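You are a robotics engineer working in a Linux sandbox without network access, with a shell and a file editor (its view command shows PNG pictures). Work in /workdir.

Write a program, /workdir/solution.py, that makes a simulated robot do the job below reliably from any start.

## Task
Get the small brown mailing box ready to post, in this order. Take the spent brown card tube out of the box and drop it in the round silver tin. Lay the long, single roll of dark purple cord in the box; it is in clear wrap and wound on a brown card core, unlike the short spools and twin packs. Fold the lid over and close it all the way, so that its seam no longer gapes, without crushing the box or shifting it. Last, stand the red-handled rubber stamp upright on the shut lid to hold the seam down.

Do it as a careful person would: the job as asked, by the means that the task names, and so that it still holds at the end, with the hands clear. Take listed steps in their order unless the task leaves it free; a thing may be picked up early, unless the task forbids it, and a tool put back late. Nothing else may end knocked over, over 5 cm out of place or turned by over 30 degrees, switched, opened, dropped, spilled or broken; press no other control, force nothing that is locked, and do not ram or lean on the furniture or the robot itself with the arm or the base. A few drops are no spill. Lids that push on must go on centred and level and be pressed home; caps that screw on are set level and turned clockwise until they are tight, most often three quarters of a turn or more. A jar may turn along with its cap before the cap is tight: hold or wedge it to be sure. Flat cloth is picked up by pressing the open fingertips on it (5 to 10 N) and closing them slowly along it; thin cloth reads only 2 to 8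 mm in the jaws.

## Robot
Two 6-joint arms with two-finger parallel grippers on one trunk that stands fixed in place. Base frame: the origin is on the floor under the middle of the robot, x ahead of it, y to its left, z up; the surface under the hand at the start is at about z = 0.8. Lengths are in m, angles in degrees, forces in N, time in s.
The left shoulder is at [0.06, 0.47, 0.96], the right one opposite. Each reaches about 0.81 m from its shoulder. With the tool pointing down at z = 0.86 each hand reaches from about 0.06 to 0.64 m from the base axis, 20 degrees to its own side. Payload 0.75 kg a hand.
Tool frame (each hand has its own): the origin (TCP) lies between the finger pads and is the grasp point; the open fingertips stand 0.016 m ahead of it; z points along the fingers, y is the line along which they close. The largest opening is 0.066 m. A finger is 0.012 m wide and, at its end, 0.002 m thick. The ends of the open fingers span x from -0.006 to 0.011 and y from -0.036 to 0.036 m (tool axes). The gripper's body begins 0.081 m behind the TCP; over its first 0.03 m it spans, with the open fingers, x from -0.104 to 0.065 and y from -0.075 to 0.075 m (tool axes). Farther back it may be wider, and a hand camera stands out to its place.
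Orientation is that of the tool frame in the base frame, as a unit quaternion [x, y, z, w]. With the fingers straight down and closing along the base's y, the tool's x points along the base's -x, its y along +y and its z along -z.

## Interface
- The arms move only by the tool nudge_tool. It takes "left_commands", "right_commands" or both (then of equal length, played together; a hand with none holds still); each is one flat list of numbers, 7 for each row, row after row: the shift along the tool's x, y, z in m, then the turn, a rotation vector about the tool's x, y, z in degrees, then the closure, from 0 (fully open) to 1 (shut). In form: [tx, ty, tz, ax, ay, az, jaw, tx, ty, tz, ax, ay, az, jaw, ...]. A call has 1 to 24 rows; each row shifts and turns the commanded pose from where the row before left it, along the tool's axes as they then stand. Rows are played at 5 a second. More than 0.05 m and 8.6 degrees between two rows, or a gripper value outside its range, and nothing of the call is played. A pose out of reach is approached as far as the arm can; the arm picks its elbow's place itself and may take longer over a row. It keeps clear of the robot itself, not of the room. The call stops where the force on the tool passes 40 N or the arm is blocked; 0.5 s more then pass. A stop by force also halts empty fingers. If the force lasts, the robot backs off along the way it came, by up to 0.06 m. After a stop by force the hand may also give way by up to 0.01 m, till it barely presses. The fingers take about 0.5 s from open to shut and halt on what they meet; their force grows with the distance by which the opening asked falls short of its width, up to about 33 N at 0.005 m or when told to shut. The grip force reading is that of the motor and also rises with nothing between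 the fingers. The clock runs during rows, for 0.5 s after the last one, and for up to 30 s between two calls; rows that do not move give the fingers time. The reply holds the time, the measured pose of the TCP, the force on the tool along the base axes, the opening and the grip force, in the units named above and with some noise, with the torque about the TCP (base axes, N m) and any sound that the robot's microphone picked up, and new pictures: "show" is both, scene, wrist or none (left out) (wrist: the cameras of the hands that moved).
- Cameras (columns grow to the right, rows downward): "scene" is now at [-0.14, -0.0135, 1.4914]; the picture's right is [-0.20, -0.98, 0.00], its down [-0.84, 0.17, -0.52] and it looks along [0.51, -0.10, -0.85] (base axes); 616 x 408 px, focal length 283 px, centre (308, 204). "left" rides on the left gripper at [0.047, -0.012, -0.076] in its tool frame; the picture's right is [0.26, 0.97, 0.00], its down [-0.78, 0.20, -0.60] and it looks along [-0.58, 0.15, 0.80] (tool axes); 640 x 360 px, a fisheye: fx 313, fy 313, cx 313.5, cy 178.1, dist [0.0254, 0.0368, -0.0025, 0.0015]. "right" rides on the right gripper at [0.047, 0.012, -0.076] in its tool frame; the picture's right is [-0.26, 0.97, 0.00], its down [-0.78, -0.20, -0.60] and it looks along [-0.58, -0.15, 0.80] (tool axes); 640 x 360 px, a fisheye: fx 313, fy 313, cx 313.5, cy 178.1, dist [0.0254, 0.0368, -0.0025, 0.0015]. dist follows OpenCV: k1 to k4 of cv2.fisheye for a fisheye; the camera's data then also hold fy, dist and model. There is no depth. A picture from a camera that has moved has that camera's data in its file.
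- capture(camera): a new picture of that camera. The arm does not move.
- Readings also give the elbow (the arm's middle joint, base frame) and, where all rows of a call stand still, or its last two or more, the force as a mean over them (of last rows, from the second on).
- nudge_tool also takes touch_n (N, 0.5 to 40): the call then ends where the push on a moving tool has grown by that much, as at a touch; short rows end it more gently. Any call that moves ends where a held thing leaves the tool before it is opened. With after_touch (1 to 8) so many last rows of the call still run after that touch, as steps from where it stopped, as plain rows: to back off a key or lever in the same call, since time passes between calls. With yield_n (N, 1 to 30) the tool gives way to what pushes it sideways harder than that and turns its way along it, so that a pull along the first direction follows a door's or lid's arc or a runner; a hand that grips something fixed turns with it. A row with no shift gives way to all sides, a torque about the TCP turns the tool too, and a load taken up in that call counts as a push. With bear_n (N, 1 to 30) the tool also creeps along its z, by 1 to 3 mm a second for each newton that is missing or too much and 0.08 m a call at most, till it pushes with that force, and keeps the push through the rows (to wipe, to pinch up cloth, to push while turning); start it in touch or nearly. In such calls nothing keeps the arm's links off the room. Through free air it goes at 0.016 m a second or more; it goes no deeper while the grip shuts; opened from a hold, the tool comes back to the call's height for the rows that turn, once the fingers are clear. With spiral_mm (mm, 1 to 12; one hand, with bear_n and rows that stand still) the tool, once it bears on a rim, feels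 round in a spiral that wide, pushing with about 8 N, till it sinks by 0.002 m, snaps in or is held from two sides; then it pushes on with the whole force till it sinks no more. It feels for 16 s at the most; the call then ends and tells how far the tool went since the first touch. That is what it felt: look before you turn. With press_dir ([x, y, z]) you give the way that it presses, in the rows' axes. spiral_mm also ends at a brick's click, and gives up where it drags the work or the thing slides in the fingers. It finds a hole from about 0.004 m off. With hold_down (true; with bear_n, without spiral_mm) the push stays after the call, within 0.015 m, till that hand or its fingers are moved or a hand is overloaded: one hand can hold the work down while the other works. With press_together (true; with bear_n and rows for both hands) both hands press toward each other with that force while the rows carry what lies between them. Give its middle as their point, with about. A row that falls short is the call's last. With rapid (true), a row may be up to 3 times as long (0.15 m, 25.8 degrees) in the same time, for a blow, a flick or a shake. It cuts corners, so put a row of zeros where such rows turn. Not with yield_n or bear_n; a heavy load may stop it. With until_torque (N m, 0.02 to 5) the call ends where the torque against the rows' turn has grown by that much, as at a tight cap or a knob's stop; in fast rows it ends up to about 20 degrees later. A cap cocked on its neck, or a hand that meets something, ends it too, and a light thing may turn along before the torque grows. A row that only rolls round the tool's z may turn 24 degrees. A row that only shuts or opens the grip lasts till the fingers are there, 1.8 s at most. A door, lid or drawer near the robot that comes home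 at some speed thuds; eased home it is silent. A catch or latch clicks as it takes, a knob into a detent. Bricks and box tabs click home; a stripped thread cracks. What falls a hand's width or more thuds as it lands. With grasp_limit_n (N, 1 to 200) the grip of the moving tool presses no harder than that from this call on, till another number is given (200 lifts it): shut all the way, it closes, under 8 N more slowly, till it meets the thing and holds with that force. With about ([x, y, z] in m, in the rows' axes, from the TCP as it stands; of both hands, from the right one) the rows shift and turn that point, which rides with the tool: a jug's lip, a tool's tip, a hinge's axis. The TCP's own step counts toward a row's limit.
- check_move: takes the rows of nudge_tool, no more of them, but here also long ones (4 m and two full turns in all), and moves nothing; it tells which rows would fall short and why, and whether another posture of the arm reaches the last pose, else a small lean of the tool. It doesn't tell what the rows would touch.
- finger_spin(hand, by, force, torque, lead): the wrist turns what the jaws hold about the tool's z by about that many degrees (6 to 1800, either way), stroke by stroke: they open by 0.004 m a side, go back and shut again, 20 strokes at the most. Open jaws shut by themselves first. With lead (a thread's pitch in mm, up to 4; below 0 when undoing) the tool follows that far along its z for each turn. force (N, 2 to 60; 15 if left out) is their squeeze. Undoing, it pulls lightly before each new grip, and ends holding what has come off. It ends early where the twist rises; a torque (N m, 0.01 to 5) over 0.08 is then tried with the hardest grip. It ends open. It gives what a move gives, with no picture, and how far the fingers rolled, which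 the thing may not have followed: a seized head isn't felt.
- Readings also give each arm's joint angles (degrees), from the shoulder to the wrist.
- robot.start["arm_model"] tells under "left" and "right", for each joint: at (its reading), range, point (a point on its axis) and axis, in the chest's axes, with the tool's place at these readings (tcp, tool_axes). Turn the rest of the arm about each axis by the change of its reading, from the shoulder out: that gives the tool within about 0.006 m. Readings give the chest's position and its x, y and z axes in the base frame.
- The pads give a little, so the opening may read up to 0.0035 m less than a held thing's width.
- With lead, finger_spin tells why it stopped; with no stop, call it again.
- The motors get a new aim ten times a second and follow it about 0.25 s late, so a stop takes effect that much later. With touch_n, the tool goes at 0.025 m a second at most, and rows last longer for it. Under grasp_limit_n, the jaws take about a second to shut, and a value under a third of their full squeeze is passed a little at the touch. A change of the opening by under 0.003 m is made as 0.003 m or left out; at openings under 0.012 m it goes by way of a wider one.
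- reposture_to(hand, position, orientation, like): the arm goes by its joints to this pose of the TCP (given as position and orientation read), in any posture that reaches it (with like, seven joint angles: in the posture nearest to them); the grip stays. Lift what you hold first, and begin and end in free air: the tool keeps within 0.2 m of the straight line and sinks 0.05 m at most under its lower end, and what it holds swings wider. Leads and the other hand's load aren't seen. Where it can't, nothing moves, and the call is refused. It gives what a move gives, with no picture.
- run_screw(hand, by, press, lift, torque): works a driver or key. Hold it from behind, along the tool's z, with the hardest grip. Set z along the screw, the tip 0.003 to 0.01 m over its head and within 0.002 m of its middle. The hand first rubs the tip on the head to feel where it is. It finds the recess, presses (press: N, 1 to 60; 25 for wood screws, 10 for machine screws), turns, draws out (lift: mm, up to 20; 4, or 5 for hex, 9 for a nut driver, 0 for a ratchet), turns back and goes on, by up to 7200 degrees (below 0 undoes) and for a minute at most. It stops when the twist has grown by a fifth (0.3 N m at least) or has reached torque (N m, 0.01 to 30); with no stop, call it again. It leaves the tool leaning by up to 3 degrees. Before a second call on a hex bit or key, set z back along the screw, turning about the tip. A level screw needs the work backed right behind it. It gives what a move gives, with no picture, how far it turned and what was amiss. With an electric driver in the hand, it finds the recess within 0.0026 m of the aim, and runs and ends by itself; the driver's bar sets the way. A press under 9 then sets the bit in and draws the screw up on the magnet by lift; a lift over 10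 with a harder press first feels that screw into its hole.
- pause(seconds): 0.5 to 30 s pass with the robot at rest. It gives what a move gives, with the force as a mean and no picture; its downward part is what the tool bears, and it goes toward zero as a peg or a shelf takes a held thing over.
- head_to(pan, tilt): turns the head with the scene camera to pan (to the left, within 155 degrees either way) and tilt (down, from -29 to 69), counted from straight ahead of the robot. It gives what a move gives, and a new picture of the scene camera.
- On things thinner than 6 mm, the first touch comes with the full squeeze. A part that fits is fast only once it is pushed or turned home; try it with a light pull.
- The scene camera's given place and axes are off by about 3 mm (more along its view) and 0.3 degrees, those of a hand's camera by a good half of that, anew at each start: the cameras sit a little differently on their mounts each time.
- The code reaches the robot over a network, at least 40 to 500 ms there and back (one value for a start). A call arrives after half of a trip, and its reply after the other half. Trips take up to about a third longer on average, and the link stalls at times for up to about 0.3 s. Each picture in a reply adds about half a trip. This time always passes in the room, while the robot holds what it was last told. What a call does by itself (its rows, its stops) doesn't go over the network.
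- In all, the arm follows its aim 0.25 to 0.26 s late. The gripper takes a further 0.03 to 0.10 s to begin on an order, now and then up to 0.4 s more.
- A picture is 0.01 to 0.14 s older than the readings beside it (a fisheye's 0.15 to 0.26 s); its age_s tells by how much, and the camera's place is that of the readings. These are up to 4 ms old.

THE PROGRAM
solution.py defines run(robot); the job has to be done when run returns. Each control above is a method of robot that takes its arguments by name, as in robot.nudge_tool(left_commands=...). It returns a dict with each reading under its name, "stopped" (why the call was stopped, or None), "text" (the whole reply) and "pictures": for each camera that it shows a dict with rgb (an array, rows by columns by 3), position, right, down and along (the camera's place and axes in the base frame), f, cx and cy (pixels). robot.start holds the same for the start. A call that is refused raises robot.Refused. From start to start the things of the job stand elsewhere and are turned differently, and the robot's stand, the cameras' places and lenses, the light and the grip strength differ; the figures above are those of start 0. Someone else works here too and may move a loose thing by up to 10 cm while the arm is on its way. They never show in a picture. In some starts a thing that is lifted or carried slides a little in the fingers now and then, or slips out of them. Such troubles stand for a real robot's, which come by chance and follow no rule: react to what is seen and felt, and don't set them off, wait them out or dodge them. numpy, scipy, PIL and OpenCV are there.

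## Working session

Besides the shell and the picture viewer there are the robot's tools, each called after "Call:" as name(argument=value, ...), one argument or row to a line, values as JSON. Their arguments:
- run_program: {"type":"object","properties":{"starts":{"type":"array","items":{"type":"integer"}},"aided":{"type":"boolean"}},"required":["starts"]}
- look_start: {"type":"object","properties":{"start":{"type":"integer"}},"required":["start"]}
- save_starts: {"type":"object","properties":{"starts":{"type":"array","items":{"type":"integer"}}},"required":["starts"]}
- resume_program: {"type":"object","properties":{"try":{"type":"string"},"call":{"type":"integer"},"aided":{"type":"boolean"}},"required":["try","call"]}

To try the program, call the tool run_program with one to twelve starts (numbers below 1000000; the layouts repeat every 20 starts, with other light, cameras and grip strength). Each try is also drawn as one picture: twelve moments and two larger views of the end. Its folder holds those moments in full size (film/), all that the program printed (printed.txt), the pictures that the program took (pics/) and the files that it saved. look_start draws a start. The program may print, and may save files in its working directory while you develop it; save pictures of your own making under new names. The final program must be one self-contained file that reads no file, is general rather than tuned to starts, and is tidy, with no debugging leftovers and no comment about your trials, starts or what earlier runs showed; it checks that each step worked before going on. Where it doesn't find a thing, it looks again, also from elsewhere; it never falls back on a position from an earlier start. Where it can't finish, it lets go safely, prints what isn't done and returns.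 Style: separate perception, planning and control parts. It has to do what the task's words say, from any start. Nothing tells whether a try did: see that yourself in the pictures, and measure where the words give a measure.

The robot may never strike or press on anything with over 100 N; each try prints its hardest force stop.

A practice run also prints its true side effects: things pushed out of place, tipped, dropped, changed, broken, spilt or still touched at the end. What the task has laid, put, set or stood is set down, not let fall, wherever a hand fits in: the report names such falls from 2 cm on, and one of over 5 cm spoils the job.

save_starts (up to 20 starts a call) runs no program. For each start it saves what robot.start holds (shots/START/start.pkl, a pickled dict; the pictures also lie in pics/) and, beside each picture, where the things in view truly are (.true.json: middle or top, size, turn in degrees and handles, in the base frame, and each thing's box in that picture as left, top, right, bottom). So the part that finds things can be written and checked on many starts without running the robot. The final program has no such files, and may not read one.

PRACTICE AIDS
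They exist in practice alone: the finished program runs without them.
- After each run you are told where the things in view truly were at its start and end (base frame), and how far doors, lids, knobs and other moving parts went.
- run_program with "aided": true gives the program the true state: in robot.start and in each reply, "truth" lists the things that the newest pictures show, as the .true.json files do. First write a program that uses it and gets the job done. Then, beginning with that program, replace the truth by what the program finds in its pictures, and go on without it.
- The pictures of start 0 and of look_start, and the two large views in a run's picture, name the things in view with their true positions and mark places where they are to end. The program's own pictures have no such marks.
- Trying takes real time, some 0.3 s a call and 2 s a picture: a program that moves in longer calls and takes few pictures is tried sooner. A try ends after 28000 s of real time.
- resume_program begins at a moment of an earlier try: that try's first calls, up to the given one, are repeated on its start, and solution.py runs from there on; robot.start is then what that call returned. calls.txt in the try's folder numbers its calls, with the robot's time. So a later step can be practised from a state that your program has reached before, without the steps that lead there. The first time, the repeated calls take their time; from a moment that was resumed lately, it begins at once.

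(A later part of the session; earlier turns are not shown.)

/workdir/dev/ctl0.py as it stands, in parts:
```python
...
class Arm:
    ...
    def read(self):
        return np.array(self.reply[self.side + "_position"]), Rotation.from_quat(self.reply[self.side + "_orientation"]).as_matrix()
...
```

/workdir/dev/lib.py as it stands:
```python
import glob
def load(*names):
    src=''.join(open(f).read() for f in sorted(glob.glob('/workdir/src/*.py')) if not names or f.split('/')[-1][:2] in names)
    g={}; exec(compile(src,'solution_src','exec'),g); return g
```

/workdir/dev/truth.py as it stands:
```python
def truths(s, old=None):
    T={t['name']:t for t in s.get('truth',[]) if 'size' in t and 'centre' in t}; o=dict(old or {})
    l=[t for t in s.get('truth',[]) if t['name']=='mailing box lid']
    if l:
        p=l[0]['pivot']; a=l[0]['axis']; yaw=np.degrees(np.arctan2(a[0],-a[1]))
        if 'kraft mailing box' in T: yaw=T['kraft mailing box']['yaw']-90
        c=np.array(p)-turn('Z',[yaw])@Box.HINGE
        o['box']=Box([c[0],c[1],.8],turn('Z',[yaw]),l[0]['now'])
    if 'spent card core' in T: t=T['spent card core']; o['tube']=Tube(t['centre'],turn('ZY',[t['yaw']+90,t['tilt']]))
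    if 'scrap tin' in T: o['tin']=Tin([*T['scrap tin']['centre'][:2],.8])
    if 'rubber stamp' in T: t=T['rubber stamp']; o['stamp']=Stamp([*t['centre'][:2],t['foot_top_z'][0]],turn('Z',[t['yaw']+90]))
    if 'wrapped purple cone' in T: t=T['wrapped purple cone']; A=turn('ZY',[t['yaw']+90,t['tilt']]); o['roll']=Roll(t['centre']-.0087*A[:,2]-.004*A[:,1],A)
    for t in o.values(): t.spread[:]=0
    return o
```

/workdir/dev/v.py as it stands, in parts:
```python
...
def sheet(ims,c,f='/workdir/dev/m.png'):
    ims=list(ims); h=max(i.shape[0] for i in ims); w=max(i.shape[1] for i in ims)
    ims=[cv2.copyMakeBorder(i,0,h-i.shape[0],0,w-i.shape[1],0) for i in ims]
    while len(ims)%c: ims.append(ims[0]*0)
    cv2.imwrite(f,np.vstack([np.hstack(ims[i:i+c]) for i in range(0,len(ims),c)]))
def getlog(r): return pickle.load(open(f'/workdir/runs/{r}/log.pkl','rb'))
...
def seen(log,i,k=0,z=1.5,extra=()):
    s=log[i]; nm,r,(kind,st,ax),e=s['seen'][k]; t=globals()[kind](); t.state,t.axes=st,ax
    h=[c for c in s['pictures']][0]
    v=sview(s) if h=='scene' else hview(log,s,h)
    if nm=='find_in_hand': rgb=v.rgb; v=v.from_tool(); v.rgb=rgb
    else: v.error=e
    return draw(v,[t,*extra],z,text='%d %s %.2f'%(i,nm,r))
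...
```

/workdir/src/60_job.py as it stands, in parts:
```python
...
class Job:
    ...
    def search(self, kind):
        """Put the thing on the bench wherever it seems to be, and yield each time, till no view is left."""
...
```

View /workdir/dev/m.png

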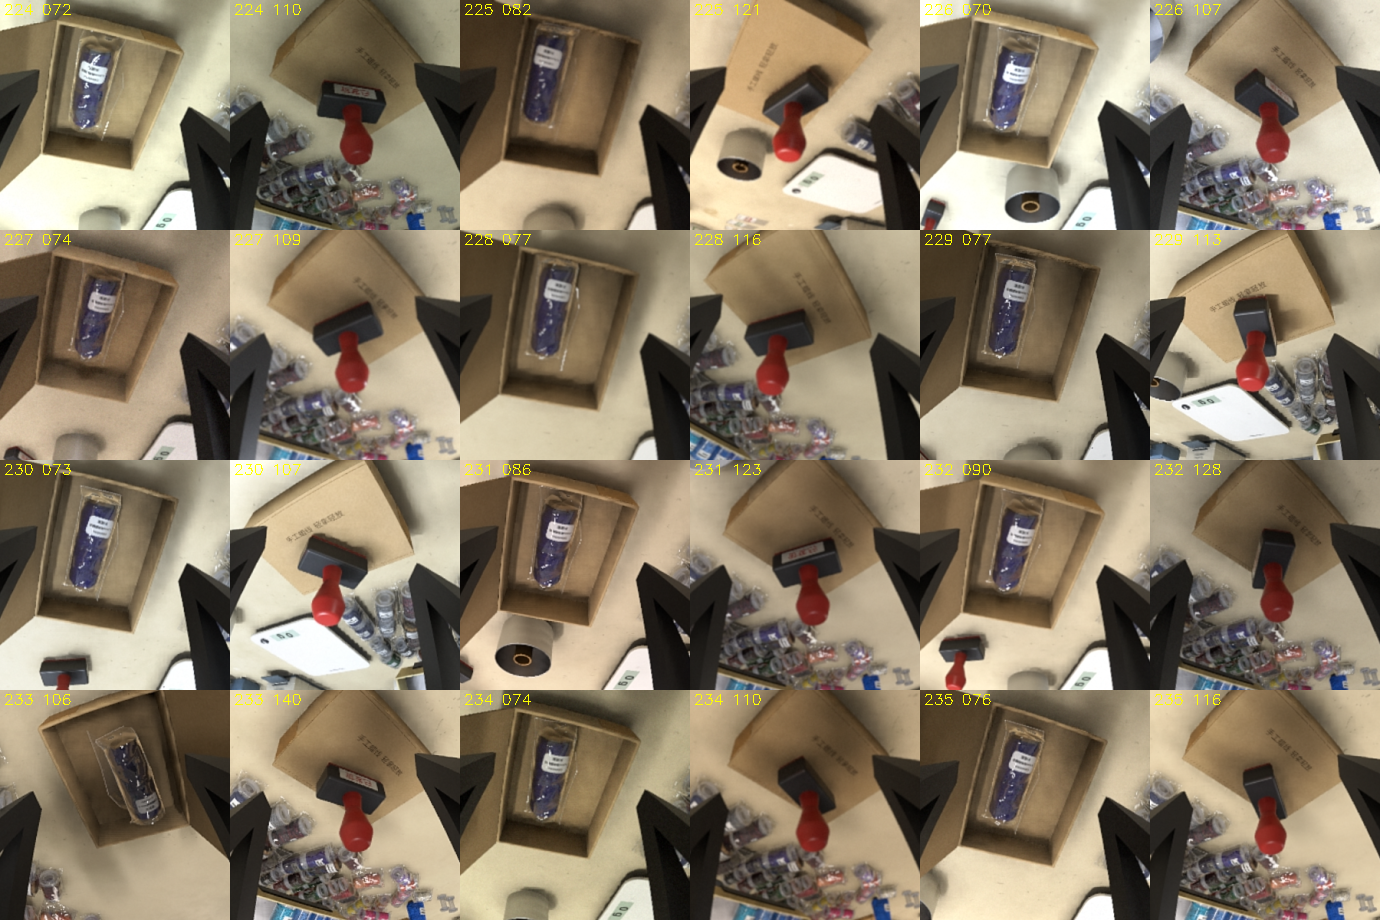

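```bash
cd /workdir; grep -a -E "^ *(8[4-9]|9[0-9]) " runs/051_start235/out.txt | cut -c1-230; echo; grep -a -E "^ *(2[0-9]) " runs/051_start235/out.txt | cut -c1-230; grep -a -h -E "grip left 0 28|grip right 0 28" runs/051_start*/out.txt | sed 's/.*\(w0\.[0-9]*\).*/\1/' | tr '\n' ' '
```

```text
  84 go right ([ 0.402 -0.264  0.864] <15,26,0>) 0.006 => True at [ 0.403  -0.2629  0.8644] w0.066 F[3. 0. 5.] s[ 0.2  0.1 -0.1 -0.6  0.2  0.4] 0s
  84 settle right ([ 0.402 -0.264  0.864] <15,26,0>) => True at [ 0.403  -0.2629  0.8644] w0.066 F[3. 0. 5.] s[ 0.2  0.1 -0.1 -0.6  0.2  0.4] 0s
  85 grip right 0 20.000 => None at [ 0.4013 -0.2642  0.8625] w0.024 F[2. 0. 6.] s[ 0.2  0.1 -0.1 -0.6  0.2  0.4] 0s
  86 rise right 0.025 => True at [ 0.3997 -0.2639  0.8859] w0.024 F[ -0.   0. -12.] s[ 0.1  0.  -0.2 -0.8  0.2  0.5] 0s
  86 pick right Stamp ([ 0.402 -0.264  0.864] <15,26,0>) 0 => True 0s
  88 travel right ([0.408 0.054 0.93 ] <60,26,0>) => None 0s
  89 find_in_hand Stamp[ 0.0269 -0.      0.0558] z[-0.44  0.   -0.9 ] => S(0.76 Stamp[0.0308 0.0004 0.0566] z[-0.55  0.   -0.84]) 1s
  89 align  => S(0.67 Box[0.3909 0.0549] yaw 0.8 lid -1.6) d[-1. -3.  2.] e[ 1.8  1.2 -1.9 -4.4  0.7  2.8] 0s
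  89 settle right ([0.406 0.05  0.932] <60,33,0>) 0.005 => True at [0.4077 0.0497 0.9336] w0.024 F[-15. -20.  -4.] s[ 0.1  0.   0.  -0.1 -0.4 -0.1] 0s
  90 go right ([0.406 0.05  0.92 ] <60,33,0>) 0.006 => True at [0.406  0.0499 0.918 ] w0.024 F[15. 21. -1.] s[ 0.1 -0.1 -0.  -0.1 -0.2  0. ] 0s
  91 go right ([0.406 0.05  0.92 ] <60,33,0>) 0.006 => True at [0.4055 0.0492 0.9175] w0.024 F[ 5.  8. -7.] s[ 0.1 -0.2 -0.2 -0.2 -0.2  0.2] 0s
  92 go right ([0.406 0.05  0.92 ] <60,33,0>) 0.006 => True at [0.4063 0.0491 0.9209] w0.024 F[ 1.  0. -9.] s[ 0.1 -0.1 -0.2 -0.  -0.3 -0.1] 0s
  92 settle right ([0.406 0.05  0.92 ] <60,33,0>) => True at [0.4063 0.0491 0.9209] w0.024 F[ 1.  0. -9.] s[ 0.1 -0.1 -0.2 -0.  -0.3 -0.1] 0s
  93 bear_down right 0.023 3 => None at [0.4086 0.0556 0.9199] w0.024 F[4. 5. 5.] s[0. 0. 0. 0. 0. 0.] 0s
  93 lower right ([0.406 0.05  0.906] <60,33,0>) => True 0s
  94 grip right 0.058 => None at [0.4086 0.0561 0.9191] w0.058 F[4. 5. 6.] s[0. 0. 0. 0. 0. 0.] 0s
  95 rise right 0.040 [0. 0. 1.] => True at [0.4079 0.0562 0.9601] w0.058 F[ -1.   0. -10.] s[-0.1  0.1 -0.1  0.4  0.1 -0.3] 0s
  95 put right <60,26,0> => True 2s
  96 travel right ([ 0.359 -0.015  0.971] <60,15,0>) => None 0s
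  97 grip right 0.066 => None at [ 0.3576 -0.0143  0.974 ] w0.066 F[12. 15.  0.] s[-0.2  0.2  0.   0.3  0.2 -0.2] 0s
  98 align  => S(0.99 Box[0.3907 0.0544] yaw 0.7 lid 1.1) d[-1.  1. -1.] e[ 2.   1.6 -2.  -4.8 -0.3  2.3] 0s
  98 find  => S(0.96 Stamp[0.4186 0.0701 0.8444] z[0. 0. 1.]) d[-0. -0. -0.] e[ 2.   1.6 -1.9 -4.8 -0.2  2.3] 4s
  99 travel right ([ 0.22 -0.45  1.05] <0,0,0>) => None 0s

  20 rise left 0.025 => True at [0.3903 0.0535 0.8599] w0.022 F[-0.  0. -8.] s[ 0.   0.   0.3 -0.1 -0.2  0.1] 0s
  20 pick left Tube ([0.391 0.055 0.837] <-135,26,0>) 0 => True 2s
  21 travel left ([ 0.298 -0.125  0.906] <-60,26,0>) => None 0s
  22 find_in_hand Tube[ 0.0054 -0.      0.0069] z[-0.44  0.   -0.9 ] => S(0.97 Tube[0.0067 0.001  0.0077] z[-0.46  0.   -0.89]) 1s
  22 align  => S(0.68 Tin[ 0.2979 -0.1237  0.8   ] z[0. 0. 1.]) d[-12.  -6.   3.] e[ 1.  -1.5  1.5 -4.1 -1.7  1.2] 0s
  23 find  => S(0.56 Tin[ 0.2978 -0.124   0.8   ] z[0. 0. 1.]) 0s
  23 has_moved Tin => False 0s
  24 go left ([ 0.298 -0.127  0.907] <-60,26,0>) 0.006 => True at [ 0.2966 -0.1251  0.9039] w0.022 F[  7. -19.  -2.] s[ 0.1 -0.2  0.  -0.4 -0.3  0. ] 0s
  24 settle left ([ 0.298 -0.127  0.907] <-60,26,0>) 0.005 => True at [ 0.2966 -0.1251  0.9039] w0.022 F[  7. -19.  -2.] s[ 0.1 -0.2  0.  -0.4 -0.3  0. ] 0s
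  25 go left ([ 0.298 -0.127  0.895] <-60,26,0>) 0.006 => True at [ 0.2971 -0.1261  0.8937] w0.022 F[-2.  8.  3.] s[ 0.1 -0.2 -0.1 -0.4 -0.3 -0.1] 0s
  25 settle left ([ 0.298 -0.127  0.895] <-60,26,0>) => True at [ 0.2971 -0.1261  0.8937] w0.022 F[-2.  8.  3.] s[ 0.1 -0.2 -0.1 -0.4 -0.3 -0.1] 0s
  26 go left ([ 0.298 -0.127  0.852] <-60,26,0>) 0.005 => True at [ 0.2992 -0.1286  0.8569] w0.022 F[ 2. -3.  6.] s[ 0.1 -0.2 -0.1 -0.4 -0.3 -0.1] 0s
  26 lower left ([ 0.298 -0.127  0.852] <-60,26,0>) => True 0s
  27 grip left 0.035 => None at [ 0.2996 -0.1288  0.854 ] w0.035 F[ 3. -8.  6.] s[ 0.1 -0.2 -0.1 -0.4 -0.3 -0.1] 0s
  28 rise left 0.086 [0. 0. 1.] => True at [ 0.2987 -0.1315  0.9441] w0.035 F[-1. -0. -8.] s[ 0.2 -0.3  0.5 -0.2 -0.5 -0.4] 0s
  28 put left <-60,26,0> => True 1s
  29 find  => S(0.64 Box[0.3913 0.0545] yaw 0.6 lid 111.0) 1s
  29 has_moved Box => False 1s
w0.043 w0.042 w0.043 w0.042 w0.043 w0.043 w0.043 w0.043 w0.040 w0.044 w0.043 w0.045 w0.043 w0.044 
```

```bash
cd /workdir/dev; cat > n10.py <<'EOF'
from v import *
import glob,re,os
for pre in sys.argv[1:]:
  out=[]
  for d in sorted(glob.glob(f'/workdir/runs/{pre}_start*')):
    if not os.path.exists(d+'/out.txt'): continue
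    L=open(d+'/out.txt').read().splitlines()
    for k,l in enumerate(L):
        m=re.match(r' *(\d+) lower (\w+) \(\[ *(\S+) +(\S+) +([0-9.]+) *\]',l)
        if m and 'bear_down' in L[k-1] and float(m.group(5))>0.88:
            a=re.search(r'at \[ *(\S+) +(\S+) +([0-9.]+) *\]',L[k-1])
            out.append('%s:%+.0f/%.0f'%(d.split('start')[-1],1e3*(float(a.group(3))-float(m.group(5))),1e3*np.hypot(float(a.group(1))-float(m.group(3)),float(a.group(2))-float(m.group(4)))))
  print(pre,' '.join(out))
EOF
python3 n10.py 030 031 032 033 034 035 036 037 038 039 040 044 045 051
python3 - <<'EOF'
from v import *
log=getlog('051_start235')
for i in (91,92,93,94): print(i,log[i]['call'][1] if i==93 else '',log[i]['text'][:700],'\n')
EOF
```

```text
030 
031 163:+6/1 164:+1/3 166:+4/4 167:+3/2 168:+5/4 169:+3/3
032 
033 
034 194:+1/4
035 
036 
037 
038 
039 133:+0/2 164:+5/4 167:+3/3 169:+1/1 185:+3/5 194:-1/3
040 133:+0/2 164:+6/4 167:+3/2 169:+3/1 185:+2/5 189:+3/1 194:+7/4
044 200:+2/3 201:+3/3 202:-4/2 203:+3/5 204:+0/2 205:+2/5 206:+2/4 207:+1/2 208:+2/3 209:+0/2 210:+3/0 211:+4/5
045 212:+1/3 213:+3/3 214:+0/4 215:+10/4 216:-2/4 217:+1/5 218:+1/5 219:+4/3 220:+0/1 221:+2/4 222:-1/1 223:+2/5
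051 224:+3/1 225:+4/6 226:+2/4 227:+3/3 228:+1/1 229:+4/2 230:+1/1 231:+4/5 232:+3/2 233:-0/2 234:-0/3 235:+14/6
91  clock: 226.1
left_position: [0.2213, 0.4583, 1.0537]
left_orientation: [0.009, 1.0, 0.025, -0.008]
left_force: [3.5, -0.5, 0.1]
left_torque: [-0.03, -0.05, -0.04]
left_width: 0.0661
left_finger_force: 0.0
left_joint angles: [7.4, -37.2, 0.0, 123.7, -2.6, 94.7, 6.1]
left_elbow: [-0.073, 0.487, 1.235]
right_position: [0.4103, 0.0401, 0.9193]
right_orientation: [-0.469, 0.835, 0.162, 0.237]
right_force: [4.8, 7.5, -6.7]
right_torque: [0.23, -0.17, -0.04]
right_width: 0.0241
right_finger_force: 17.4
right_joint angles: [53.8, 35.4, 0.0, 70.8, 8.2, 41.2, -9.5]
right_elbow: [0.1911, -0.2909, 1.1702]
right joints allow a turn about the tool's z of: [180.0, -160.0]
chest position: [-0.0001, -0.0001, 

92  clock: 227.0
left_position: [0.2213, 0.4583, 1.0537]
left_orientation: [0.009, 1.0, 0.025, -0.008]
left_force: [2.1, -0.2, 0.3]
left_torque: [-0.05, -0.04, -0.05]
left_width: 0.0661
left_finger_force: 0.1
left_joint angles: [7.4, -37.2, 0.0, 123.7, -2.6, 94.7, 6.1]
left_elbow: [-0.073, 0.487, 1.235]
right_position: [0.411, 0.0399, 0.9226]
right_orientation: [-0.465, 0.837, 0.162, 0.239]
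right_force: [1.1, 0.2, -8.6]
right_torque: [-0.07, 0.14, 0.0]
right_width: 0.0241
right_finger_force: 17.5
right_joint angles: [53.8, 35.1, 0.0, 70.8, 7.9, 41.2, -8.9]
right_elbow: [0.1909, -0.292, 1.1709]
right joints allow a turn about the tool's z of: [180.0, -160.0]
chest position: [-0.0001, -0.0001, 0.9 

93 {'right_commands': [0.0, 0.0, 0.0, 0.0, 0.0, 0.0, 1.0, 0.0, 0.0, 0.0, 0.0, 0.0, 0.0, 1.0, 0.0, 0.0, 0.0, 0.0, 0.0, 0.0, 1.0, 0.0, 0.0, 0.0, 0.0, 0.0, 0.0, 1.0, 0.0, 0.0, 0.0, 0.0, 0.0, 0.0, 1.0, 0.0, 0.0, 0.0, 0.0, 0.0, 0.0, 1.0, 0.0, 0.0, 0.0, 0.0, 0.0, 0.0, 1.0, 0.0, 0.0, 0.0, 0.0, 0.0, 0.0, 1.0, 0.0, 0.0, 0.0, 0.0, 0.0, 0.0, 1.0, 0.0, 0.0, 0.0, 0.0, 0.0, 0.0, 1.0, 0.0, 0.0, 0.0, 0.0, 0.0, 0.0, 1.0], 'show': 'none', 'bear_n': 3, 'press_dir': [0.5461813812252874, -0.002402837181244763, 0.8376634916100364]} clock: 229.9
left_position: [0.2212, 0.4583, 1.0538]
left_orientation: [0.009, 1.0, 0.025, -0.008]
left_force: [2.3, -0.7, 0.5]
left_mean force: [2.61, -0.38, -0.06]
left_torque: [-0.05, -0.05, -0.06]
left_width: 0.0661
left_finger_force: 0.0
left_joint angles: [7.4, -37.2, 0.0, 123.7, -2.6, 94.7, 6.1]
left_elbow: [-0.073, 0.487, 1.235]
right_position: [0.4143, 0.0457, 0.9216]
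right_orientation: [-0.462, 0.829, 0.173, 0.263]
right_force: [3.6, 5.0, 5.4]
right_mean force: [6.36, 7.98, 0.16]
right_torque: [-0.3, 0.16, 0.07]
right_width: 0.0241
right_finger_force: 17.6
right_joint angles: [53.9, 35.1, 0.0, 72.3, 8.4, 36.6, -9.4]
right_elbow: [0.19, -0.2908, 1.1711]
right joints allow a turn abo 

94  clock: 231.2
left_position: [0.2212, 0.4583, 1.0538]
left_orientation: [0.009, 1.0, 0.025, -0.008]
left_force: [2.2, 0.4, -0.3]
left_mean force: [2.66, -0.29, -0.07]
left_torque: [-0.05, -0.04, -0.04]
left_width: 0.0661
left_finger_force: 0.1
left_joint angles: [7.4, -37.2, 0.0, 123.7, -2.6, 94.7, 6.1]
left_elbow: [-0.073, 0.487, 1.235]
right_position: [0.4143, 0.0461, 0.9208]
right_orientation: [-0.46, 0.83, 0.173, 0.264]
right_force: [4.3, 4.9, 6.2]
right_mean force: [3.66, 5.25, 5.29]
right_torque: [-0.32, 0.16, 0.03]
right_width: 0.0581
right_finger_force: 0.0
right_joint angles: [53.9, 35.1, 0.0, 72.5, 8.6, 36.2, -9.5]
right_elbow: [0.19, -0.2908, 1.1711]
right joints allow a turn about 
```

```bash
cd /workdir; cat > solution.py <<'EOF'
def run(robot):
    def show(r):
        for x in r.get('truth', []):
            if x['name'] in ('rubber stamp',): print({k: v for k, v in x.items() if k not in ('box',)})
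    show(robot.capture(camera='right'))
EOF

```

```text
(no output)
```

Call:
resume_program(
  try="051_start235",
  call=93,
  aided=true,
)

```text
start 235: the program ran to its end; ended at 230 s after 1 calls; force stops 0; side effects: stamp is still touched; stamp does not stay where it was left; picture: runs/052_start235/film.png
truly, at the start (base frame, m): spent card core middle [0.39, 0.05, 0.825], turned -90.0 degrees; scrap tin top [0.296, -0.128, 0.804], turned -77.0 degrees; wrapped purple cone middle [0.444, 0.226, 0.815], turned -90.0 degrees; mailing box top [0.39, 0.05, 0.804], turned 90.0 degrees; mailing box lid middle [0.318, 0.05, 0.901], turned to 110.0 degrees (shut 0.0, open 115.0); rubber stamp middle [0.394, -0.27, 0.839], turned 16.0 degrees; mailing box top top [0.314, 0.05, 0.905], turned 90.0 degrees; scrap tin middle [0.296, -0.128, 0.825], turned -77.0 degrees; kraft mailing box middle [0.39, 0.05, 0.821], turned 90.0 degrees; whale-fall blue cord spool middle [0.603, 0.139, 0.922], turned -90.0 degrees; prussian blue cord spool middle [0.603, 0.168, 0.922], turned -90.0 degrees; jade blue cord spool middle [0.603, 0.109, 0.922], turned -90.0 degrees; iceland blue cord spool middle [0.603, 0.198, 0.922], turned -90.0 degrees; bench scale tare button middle [0.544, -0.205, 0.819], slid to -0.0 (shut 0.0, open 0.002); moonlight blue cord spool middle [0.632, 0.138, 0.956], turned -90.0 degrees; wave blue cord spool middle [0.632, 0.168, 0.956], turned -90.0 degrees
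truly, at the end (base frame, m): spent card core middle [0.283, -0.136, 0.825], turned -14.0 degrees; scrap tin top [0.287, -0.131, 0.804], turned -78.0 degrees; wrapped purple cone middle [0.382, 0.043, 0.818], turned -179.0 degrees; mailing box top [0.391, 0.049, 0.804], turned 90.0 degrees; mailing box lid middle [0.4, 0.049, 0.842], turned to -0.0 degrees (shut 0.0, open 115.0); rubber stamp middle [0.413, 0.058, 0.893], turned 63.0 degrees; mailing box top top [0.406, 0.049, 0.844], turned 90.0 degrees; kraft mailing box middle [0.391, 0.049, 0.821], turned 90.0 degrees; wrapped striped spool middle [0.557, 0.082, 0.813], turned -106.0 degrees; slate twin pack middle [0.57, 0.037, 0.814], turned -110.0 degrees; navy twin pack middle [0.562, -0.01, 0.814], turned -93.0 degrees; jade blue cord spool middle [0.603, 0.109, 0.922], turned -90.0 degrees; whale-fall blue cord spool middle [0.603, 0.139, 0.922], turned -90.0 degrees; prussian blue cord spool middle [0.603, 0.168, 0.922], turned -90.0 degrees; wrapped dusky rose spool middle [0.549, 0.208, 0.815], turned -17.0 degrees; kraft sample tray middle [0.62, 0.13, 0.944], turned -90.0 degrees
truly, parts that move: mailing box lid turns from 0 (shut) to 115 (open) degrees: 110 at the start, -0 to 110.2 on the way, -0 at the end; bench scale tare button slides from 0 (shut) to 2 (open) mm: -0 at the start, -0 to -0 on the way, -0 at the end; spray bottle trigger turns from 0 (shut) to 20 (open) degrees: -0 at the start, -0 to -0 on the way, -0 at the end
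{'name': 'rubber stamp', 'centre': [0.413, 0.058, 0.893], 'size': [0.062, 0.03, 0.078], 'yaw': 63.0, 'tilt': 11, 'foot_top_z': [0.849, 0.938], 'handles': [[0.411, 0.055, 0.914]]}
```

```bash
cd /workdir/dev; cat > n11.py <<'EOF'
from v import *
import glob,re,os
rows=[]
for pre in sys.argv[1:]:
  for d in sorted(glob.glob(f'/workdir/runs/{pre}_start*')):
    if not os.path.exists(d+'/out.txt'): continue
    L=open(d+'/out.txt').read().splitlines(); log=None
    for k,l in enumerate(L):
        m=re.match(r' *(\d+) lower (\w+) \(\[ *(\S+) +(\S+) +([0-9.]+) *\] <(\S+),(\S+),',l)
        if m and 'bear_down' in L[k-1] and float(m.group(5))>0.88:
            log=log or getlog(d.split('/')[-1]); i=int(m.group(1)); s=m.group(2)
            a=re.search(r'at \[ *(\S+) +(\S+) +([0-9.]+) *\]',L[k-1])
            J=lambda n: np.array(log[n][s+'_joint angles'])
            g=[re.search(r'<\S+,(\S+),',x).group(1) for x in L[:k] if ' pick ' in x and 'Stamp' in x][-1]
            fi=[x for x in L[:k] if 'find_in_hand Stamp' in x][-1]
            zz=re.findall(r'z\[ *(\S+) +\S+ +(\S+?) *\]',fi); r=re.search(r'S\((\S+)',fi).group(1)
            p=[np.degrees(np.arctan2(-float(x),-float(z))) for x,z in zz]
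            rows.append((round((J(i-1)-J(i-2))[1],1),d.split('/')[-1],'dz %+.0f'%(1e3*(float(a.group(3))-float(m.group(5)))),'dJ',(J(i)-J(i-1))[[1,3,5]].round(1),'pitch est %+.0f'%(p[1]-p[0]),r))
for r in sorted(rows,key=lambda r:r[0]): print(*r)
EOF
python3 n11.py 031 039 040 044 045 051
```

```text
-2.0 044_start200 dz +2 dJ [-0.1  3.1 -5.2] pitch est +2 0.77
-1.5 031_start164 dz +1 dJ [ 0.   3.  -4.8] pitch est +3 0.73
-0.8 031_start166 dz +4 dJ [ 0.   2.7 -4.8] pitch est +1 0.83
-0.5 051_start232 dz +3 dJ [ 0.   2.7 -4.1] pitch est +2 0.69
-0.4 040_start194 dz +7 dJ [-0.2  2.4 -4.6] pitch est +5 0.71
-0.3 045_start219 dz +4 dJ [-0.1  2.5 -4.3] pitch est +1 0.82
-0.3 051_start231 dz +4 dJ [-0.1  2.7 -4.8] pitch est -2 0.80
-0.3 051_start235 dz +14 dJ [ 0.   1.5 -4.6] pitch est +7 0.76
-0.2 039_start164 dz +5 dJ [ 0.   2.2 -4.2] pitch est +3 0.75
-0.1 031_start169 dz +3 dJ [ 0.4  2.8 -5.1] pitch est +2 0.94
-0.1 040_start164 dz +6 dJ [-0.1  2.1 -4.4] pitch est +1 0.71
-0.1 044_start202 dz -4 dJ [ 0.2  3.6 -5.5] pitch est -1 0.71
-0.1 045_start213 dz +3 dJ [-0.1  2.8 -4.5] pitch est +1 0.80
-0.1 045_start215 dz +10 dJ [-0.1  1.6 -4. ] pitch est +12 0.74
0.0 045_start212 dz +1 dJ [ 0.   2.6 -4.3] pitch est +0 0.97
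0.0 045_start216 dz -2 dJ [ 1.3  1.1 -2.9] pitch est -1 0.71
0.0 045_start221 dz +2 dJ [ 0.   2.6 -4.3] pitch est -2 0.85
0.0 051_start224 dz +3 dJ [ 0.4  1.4 -2.2] pitch est +2 0.74
0.0 051_start234 dz -0 dJ [-0.1  3.2 -4.9] pitch est +0 0.77
0.1 039_start133 dz +0 dJ [ 0.6  1.8 -2.7] pitch est +1 0.82
0.1 044_start207 dz +1 dJ [ 0.6  1.5 -2.8] pitch est +0 0.91
0.2 031_start168 dz +5 dJ [ 1.4  0.6 -1.4] pitch est +0 0.97
0.2 045_start222 dz -1 dJ [ 0.8  1.3 -2.3] pitch est -1 0.76
0.2 051_start227 dz +3 dJ [ 0.5  1.4 -2.5] pitch est -1 0.89
0.3 031_start167 dz +3 dJ [ 0.5  1.1 -2.2] pitch est +2 0.81
0.3 051_start225 dz +4 dJ [ 1.8  0.2 -1.9] pitch est +0 0.97
0.3 051_start230 dz +1 dJ [ 1.1  1.3 -3.1] pitch est +1 0.89
0.4 045_start220 dz +0 dJ [ 0.6  1.8 -2.9] pitch est +1 0.81
0.5 044_start210 dz +3 dJ [ 0.9  1.2 -2.1] pitch est +1 0.87
0.5 051_start228 dz +1 dJ [ 1.   1.3 -1.6] pitch est +0 0.98
0.6 040_start133 dz +0 dJ [ 0.7  1.8 -3. ] pitch est +0 0.79
0.6 040_start169 dz +3 dJ [ 1.   1.2 -2.6] pitch est +2 0.93
0.6 051_start233 dz -0 dJ [ 0.6  1.9 -2.9] pitch est +0 0.77
0.7 039_start194 dz -1 dJ [ 0.6  2.  -3.2] pitch est +0 0.75
0.7 044_start201 dz +3 dJ [ 0.4  1.3 -2.2] pitch est -2 0.81
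0.7 044_start206 dz +2 dJ [ 0.7  1.4 -2.7] pitch est +0 0.83
0.8 039_start167 dz +3 dJ [ 0.4  1.9 -2.8] pitch est -1 0.87
0.8 044_start204 dz +0 dJ [ 0.2  2.4 -3.5] pitch est +0 0.71
0.8 051_start229 dz +4 dJ [ 0.6  1.1 -1.8] pitch est -3 0.89
1.0 039_start169 dz +1 dJ [ 1.3  1.2 -2.6] pitch est +1 0.92
1.1 031_start163 dz +6 dJ [ 0.9  0.1 -0.2] pitch est +1 0.81
1.1 040_start189 dz +3 dJ [ 0.8  1.2 -2.5] pitch est -1 0.89
1.1 045_start214 dz +0 dJ [ 0.7  1.7 -3.8] pitch est -1 0.79
1.1 051_start226 dz +2 dJ [ 0.7  1.2 -2.6] pitch est +0 0.83
1.2 040_start167 dz +3 dJ [ 0.3  1.7 -2.6] pitch est +0 0.87
1.7 045_start217 dz +1 dJ [ 1.4  0.9 -3.5] pitch est -1 0.92
1.9 044_start209 dz +0 dJ [ 1.5  0.9 -2.5] pitch est -3 0.73
2.0 044_start211 dz +4 dJ [ 0.9  0.7 -2.9] pitch est -1 0.78
2.0 045_start218 dz +1 dJ [ 0.8  1.5 -3.4] pitch est -1 0.82
2.1 040_start185 dz +2 dJ [ 1.8  0.2 -1.9] pitch est -2 0.95
2.2 044_start205 dz +2 dJ [ 1.8  0.3 -1.8] pitch est -1 0.92
2.2 044_start208 dz +2 dJ [ 1.3  0.4 -1.1] pitch est +1 0.98
2.3 039_start185 dz +3 dJ [ 1.7  0.3 -1.8] pitch est -2 0.94
3.2 044_start203 dz +3 dJ [ 0.7  1.3 -3. ] pitch est -3 0.86
3.6 045_start223 dz +2 dJ [ 0.6  1.3 -2.9] pitch est -3 0.84
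```

```bash
cd /workdir/dev; python3 - <<'EOF'
from v import *
import re
ims=[]
for r in ('051_start235','045_start215','040_start194','051_start225'):
    log=getlog(r); txt=open(f'/workdir/runs/{r}/out.txt').read()
    i=int(re.findall(r'(\d+) find_in_hand Stamp',txt)[-1]); ims.append(seen(log,i,0,1.2))
    print([l for l in txt.splitlines() if 'find_in_hand Stamp' in l or ('Stamp' in l and ' find ' in l)])
sheet(ims,2)
EOF
cat ../src/20_see.py
```

```text
['   3 find  => S(0.91 Stamp[ 0.3965 -0.266   0.8   ] z[-0. -0.  1.]) 5s', '  77 find  => S(0.99 Stamp[ 0.4015 -0.2634  0.8006] z[ 0.01 -0.    1.  ]) d[-0. -0. -1.] e[ 1.8  1.5 -1.8 -4.6 -0.2  2.3] 5s', '  89 find_in_hand Stamp[ 0.0269 -0.      0.0558] z[-0.44  0.   -0.9 ] => S(0.76 Stamp[0.0308 0.0004 0.0566] z[-0.55  0.   -0.84]) 1s', '  98 find  => S(0.96 Stamp[0.4186 0.0701 0.8444] z[0. 0. 1.]) d[-0. -0. -0.] e[ 2.   1.6 -1.9 -4.8 -0.2  2.3] 4s']
['   3 find  => S(0.91 Stamp[ 0.4022 -0.2722  0.8   ] z[-0.  0.  1.]) 6s', '  72 find  => S(0.98 Stamp[ 0.4052 -0.2693  0.8006] z[0.01 0.   1.  ]) d[-0. -0. -1.] e[ 1.1  1.5 -1.9 -4.6  0.   2.4] 5s', '  83 find_in_hand Stamp[0.0265 0.     0.0559] z[-0.44 -0.   -0.9 ] => S(0.74 Stamp[ 0.033  -0.      0.0543] z[-0.61 -0.01 -0.79]) 1s', '  91 find  => S(0.95 Stamp[0.425  0.0611 0.8444] z[0. 0. 1.]) d[-0. -0. -0.] e[ 1.4  1.6 -2.  -4.7  0.1  2.1] 6s']
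['   3 find  => S(0.88 Stamp[ 0.4506 -0.359   0.7999] z[-0.  0.  1.]) 6s', '  69 find  => S(0.82 Stamp[ 0.4496 -0.3571  0.7991] z[-0.01 -0.01  1.  ]) d[0. 0. 1.] e[ 0.8 -1.2  1.6 -0.2 -2.9 -0.8] 5s', '  78 find_in_hand Stamp[ 0.0202 -0.      0.0591] z[-0.3   0.   -0.95] => S(0.71 Stamp[0.0212 0.0002 0.0599] z[-0.39  0.01 -0.92]) 1s', '  88 find  => S(0.96 Stamp[0.4076 0.0075 0.8435] z[ 0.01 -0.01  1.  ]) d[0. 0. 1.] e[ 0.8 -1.2  1.7  0.5 -3.2 -0.6] 4s']
['   3 find  => S(0.93 Stamp[ 0.3019 -0.1809  0.8   ] z[-0. -0.  1.]) 5s', '  80 find  => S(0.95 Stamp[ 0.3043 -0.1804  0.8004] z[ 0.   -0.01  1.  ]) d[-0.  0. -1.] e[ 0.7 -0.3  0.6 -0.   0.2 -0.3] 7s', '  90 find_in_hand Stamp[0.0436 0.     0.0457] z[-0.68 -0.   -0.74] => S(0.97 Stamp[ 0.044  -0.0008  0.0451] z[-0.68  0.01 -0.74]) 1s', ' 100 find  => S(0.93 Stamp[0.4172 0.0938 0.844 ] z[ 0.   -0.01  1.  ]) d[ 0. -0.  0.] e[ 0.7 -0.2  0.5 -0.2  0.1 -0.1] 5s']
# ======================================================================== perception

BLADE = np.array([[x, y, z] for x, thick, z in ((-0.002, 0.002, 0.017), (0.007, 0.002, 0.017),
                                                (-0.012, 0.022, -0.06), (0.023, 0.022, -0.04)) for y in (0, thick)])
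ROOT = cuboid((-0.006, 0.028), (0, 0.023), (-0.08, -0.046))


def finger_points(width):
    """Points all over each convex piece of the two fingers, in the tool frame."""
    return [(edge_points(corners, 5) + [0, width / 2, 0]) * [1, sign, 1]
            for corners in (BLADE, ROOT) for sign in (1, -1)]


def screened(eye, points, blocks):
    """Whether one of the blocks stands between the eye and each point."""
    hidden = np.zeros(len(points), bool)
    for pose, low, high in blocks:
        start, rays = placed(inverse(pose), eye), (points - eye) @ pose[1] + 1e-12
        near, far = (low - start) / rays, (high - start) / rays
        enter, leave = np.minimum(near, far).max(1), np.maximum(near, far).min(1)
        hidden |= (0 < enter) & (enter < leave) & (enter < 0.98)
    return hidden


class View:
    """A picture, its camera, and the blocks that hide things in it.

    error (a rotation vector and a shift) has to be added to the camera's given pose; spread
    tells how far off each of its numbers may be.
    """

    def __init__(self, picture):
        self.colour = cv2.GaussianBlur(picture["rgb"].astype(np.float32), (0, 0), 0.7)
        self.logs = np.log(self.colour + 8)
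        self.axes = Rotation.from_matrix(np.array([picture[k] for k in ("right", "down", "along")]).T).as_matrix()
        self.position = np.array(picture["position"], float)
        self.focal, self.centre = picture["f"], np.array([picture["cx"], picture["cy"]]) - 0.5
        self.fisheye = picture.get("dist")
        self.error, self.spread, self.screens = np.zeros(6), np.zeros(6), []
        self.open = np.zeros(self.logs.shape[:2], np.uint8)
        self.open[3:-3, 3:-3] = 1

    def camera(self, error=None):
        error = self.error if error is None else error
        return self.position + error[3:], rotation(error[:3]) @ self.axes

    def doubts(self, error):
        """What speaks against an error beyond its spread, as residuals."""
        return []

    def project(self, points, error=None):
        position, axes = self.camera(error)
        local = (points - position) @ axes
        if self.fisheye is None:
            return self.centre + self.focal * local[..., :2] / np.maximum(local[..., 2:], 1e-3)
        radius = np.linalg.norm(local[..., :2], axis=-1, keepdims=True) + 1e-12
        angle = np.arctan2(radius, local[..., 2:])
        bend = 1 + sum(k * np.minimum(angle, 1.5) ** (2 * i + 2) for i, k in enumerate(self.fisheye))
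        return self.centre + self.focal * angle * bend * local[..., :2] / radius

    def suited_to(self, thing, others=()):
        """A copy that is no finer than the thing's grain, and in which the others hide what is behind them."""
        view = copy.copy(self)
        view.screens = [block for other in others for block in other.blocks()]
        scale = np.linalg.norm(thing.middle() - self.camera()[0]) / max(self.focal * thing.GRAIN, 1e-9)
        if scale < 1:
            colour, unhidden = (cv2.resize(image.astype(np.float32), None, None, scale, scale, cv2.INTER_AREA)
                                for image in (self.colour, self.open))
            view.colour, view.open = cv2.GaussianBlur(colour, (0, 0), 0.7), np.uint8(unhidden > 0.99)
            view.logs = np.log(view.colour + 8)
            view.focal, view.centre = self.focal * scale, (self.centre + 0.5) * scale - 0.5
        return view

    def pixels_per_metre(self, point):
        return self.focal / np.linalg.norm(point - self.camera()[0])

    def hull(self, points):
        return cv2.convexHull(np.round(self.project(points)).clip(-5000, 5000).astype(np.int32))

    def hide(self, points, margin):
        """Leave out the part of the picture that a convex body covers."""
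        cv2.fillConvexPoly(self.open, self.hull(points), 0)
        cv2.polylines(self.open, [self.hull(points)], True, 0, 2 * margin)

    @staticmethod
    def sample(image, pixels):
        """The image's values at an array of pixel places."""
        count = pixels.size // 2
        rows = np.resize(pixels.astype(np.float32), (count // 256 + 1, 256, 2))
        values = cv2.remap(image, rows, None, cv2.INTER_LINEAR, borderMode=cv2.BORDER_REPLICATE)
        return values.reshape(-1, *image.shape[2:])[:count].reshape(pixels.shape[:-1] + image.shape[2:])

    def sees(self, pixels):
        return self.sample(self.open, pixels) > 0


class HandView(View):
    """A picture of a hand's camera; its error is what has to be added to the six joint readings."""

    def __init__(self, picture, kinematics, reading, offsets, width):
        super().__init__(picture)
        self.picture, self.kinematics, self.joints = picture, kinematics, kinematics.joints(reading)
        self.mount = chained(inverse(reading), (self.position, self.axes))
        self.error, self.height = offsets.copy(), reading[0][2]
        for points in finger_points(width):
            self.hide(placed(self.tool(), points), 9)

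    def tool(self, error=None):
        return self.kinematics.pose(self.joints + (self.error if error is None else error))

    def camera(self, error=None):
        return chained(self.tool(error), self.mount)

    def doubts(self, error):
        """A picture tells the hand's height poorly, while its reading is nearly right."""
        return [(self.tool(error)[0][2] - self.height) / 0.002]

    def from_tool(self):
        """The same picture, with the tool's frame in place of the base frame."""
        view = View(self.picture)
        (view.position, view.axes), view.open = self.mount, self.open
        return view


class Outline:
    """Points along a thing's outline in a view, each tied to two corners of its shape."""

    def __init__(self, view, thing, spacing=3.0):
        self.thing = thing
        eye, axes = view.camera()
        corners = thing.corners()
        ahead = unit(unit(np.concatenate(corners) - eye).mean(0))
        across = unit(np.cross(ahead, axes[:, 1]))
        frame = np.array([across, np.cross(ahead, across), ahead]).T

        def flatten(points):
            local = (points - eye) @ frame
            return (local[:, :2] / np.maximum(local[:, 2:], 1e-3) * view.focal).astype(np.float32)

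        flats = [flatten(points) for points in corners]
        hulls = [cv2.convexHull(flat, returnPoints=False).ravel() for flat in flats]
        pieces, offset = [], 0
        for index, (part, points, hull) in enumerate(zip(thing.PARTS, corners, hulls)):
            a, b = hull, np.roll(hull, -1)
            pixels = view.project(points).clip(-1000, 2000)
            ends = np.r_[0, np.cumsum(np.linalg.norm(pixels[b] - pixels[a], axis=1) + 1e-6)]
            count = int(ends[-1] / spacing) + 3
            places = (np.arange(count) + 0.5) * ends[-1] / count
            edge = np.searchsorted(ends, places) - 1
            a, b, along = a[edge], b[edge], (places - ends[edge]) / np.diff(ends)[edge]
            outward = unit(flats[index][b] - flats[index][a])[:, ::-1] * [1, -1]
            flat = flatten(points[a] + along[:, None] * (points[b] - points[a])) + 2 * outward
            shown = np.full(count, part.faces is None or thing.pose()[1] @ part.faces @ ahead < -0.25)
            for other in part.hidden_by:
                ring = flats[other][hulls[other]]
                shown &= [cv2.pointPolygonTest(ring, point, False) < 0 for point in flat.tolist()]
            pieces.append((offset + a[shown], offset + b[shown], along[shown, None], np.full(shown.sum(), index)))
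            offset += len(points)
        self.first, self.second, self.share, self.parts = map(np.concatenate, zip(*pieces))
        self.tones = np.array([part.tone for part in thing.PARTS], np.float32)[self.parts]
        points = self.points()
        self.pixels, self.clear = view.project(points), ~screened(eye, points, view.screens)
        self.normals = unit(view.project(self.points(slide=0.01)) - self.pixels)[:, ::-1] * [1, -1]

    def points(self, state=None, slide=0.0):
        corners = np.concatenate(self.thing.corners(state))
        return corners[self.first] + (self.share + slide) * (corners[self.second] - corners[self.first])

    def scores(self, view, shifts, gap):
        """The mean fall of the tone across the outline, for each shift of it in the picture."""
        pixels = self.pixels + shifts[:, None]
        inner, outer = pixels - gap * self.normals, pixels + gap * self.normals
        falls = np.einsum("snc,nc->sn", view.sample(view.logs, inner) - view.sample(view.logs, outer), self.tones)
        return (np.clip(falls, -0.3, 1) * (view.sees(inner) & view.sees(outer) & self.clear)).mean(1)

    def find_edges(self, view, reach):
        """For each point: how far out along its normal the picture has the edge, and how clearly."""
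        offsets = np.arange(-reach - 3, reach + 3.01, 0.5)
        pixels = self.pixels[:, None] + offsets[:, None] * self.normals[:, None]
        tone = np.einsum("nkc,nc->nk", view.sample(view.logs, pixels), self.tones)
        shown = view.sees(pixels) & self.clear[:, None]
        falls = ((tone[:, :-6] - tone[:, 6:]) * (shown[:, :-6] & shown[:, 6:]))[:, 3:-3]
        best = (np.sqrt(falls.clip(0)) * np.exp(-0.5 * (offsets[6:-6] / (reach + 1)) ** 2)).argmax(1)
        rows = np.arange(len(best))[:, None]
        colour = view.sample(view.colour, pixels)[rows, best[:, None] + np.arange(2, 11)]
        slopes = np.einsum("nkc,nc->nk", np.diff(colour, axis=1), colour[:, -1] - colour[:, 0]).clip(0) ** 2
        middle = (slopes * np.arange(-1.75, 2, 0.5)).sum(1) / (slopes.sum(1) + 1e-9)
        return offsets[best + 6] + middle, falls[rows[:, 0], best].clip(0, 1)


def softened(gaps, softness):
    """Residuals whose squares add up to the Cauchy loss, so that stray edges count for little."""
    return np.sign(gaps) * softness * np.sqrt(np.log1p((gaps / softness) ** 2))


class Fit:
    """Moves a thing and a view's camera, each within its spread, till outline and picture agree."""

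    def __init__(self, view, thing):
        self.view, self.thing = view, thing
        self.priors = np.r_[view.error, thing.state]

    def adjust(self, outline, targets, weights, softness):
        spreads = np.r_[self.view.spread, self.thing.spread]
        free = spreads > 0

        def unpack(numbers):
            values = self.priors.copy()
            values[free] += numbers * spreads[free]
            return values[:6], values[6:]

        def misfit(numbers):
            error, state = unpack(numbers)
            gaps = ((self.view.project(outline.points(state), error) - targets) * outline.normals).sum(1)
            return np.r_[weights * softened(gaps, softness), numbers, self.view.doubts(error)]

        now = (np.r_[self.view.error, self.thing.state] - self.priors)[free] / spreads[free]
        self.view.error, self.thing.state = unpack(least_squares(misfit, now, max_nfev=12).x)

    def slide(self, reach):
        """Slide the whole outline, by up to reach at the thing, to where the picture shows it best."""
        outline = Outline(self.view, self.thing, 5.0)
        reach *= self.view.pixels_per_metre(self.thing.middle())
        step = max(1.0, reach / 12)
        shifts = grid(reach, step)
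        targets = outline.pixels + shifts[outline.scores(self.view, shifts, 1 + step).argmax()]
        self.adjust(outline, targets, 0.3 * self.view.sees(targets), 10.0)

    def refine(self):
        """Pull the outline to the edges within an ever smaller reach; returns its support."""
        widest = np.clip(0.007 * self.view.pixels_per_metre(self.thing.middle()), 3, 10)
        for reach in np.round(np.geomspace(widest, 2, 5)):
            outline = Outline(self.view, self.thing)
            offsets, clearness = outline.find_edges(self.view, reach)
            weights = 2.5 * clearness * (clearness > 0.15) / np.sqrt(max(clearness.sum(), 20) / 20)
            self.adjust(outline, outline.pixels + offsets[:, None] * outline.normals, weights, reach / 4)
        return support(self.view, self.thing)


def exposure(view, thing):
    """The share of the outline of the thing's first part that nothing hides."""
    outline = Outline(view, thing)
    return np.mean((view.sees(outline.pixels) & outline.clear)[outline.parts == 0])


def support(view, thing):
    """The share of the visible outline that has an edge, with no part outweighing the others."""
    outline = Outline(view, thing)
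    shown = view.sees(outline.pixels) & outline.clear
    slack = np.clip(0.0008 * view.pixels_per_metre(thing.middle()), 1.5, 3)
    offsets, clearness = outline.find_edges(view, int(slack) + 1)
    counts = np.bincount(outline.parts)[outline.parts]
    weights = np.minimum(1, 0.25 * len(counts) / counts)
    met = (clearness > 0.25) & (abs(offsets) < slack) & shown
    return weights @ met / max(weights @ shown, 0.35 * weights.sum())
```

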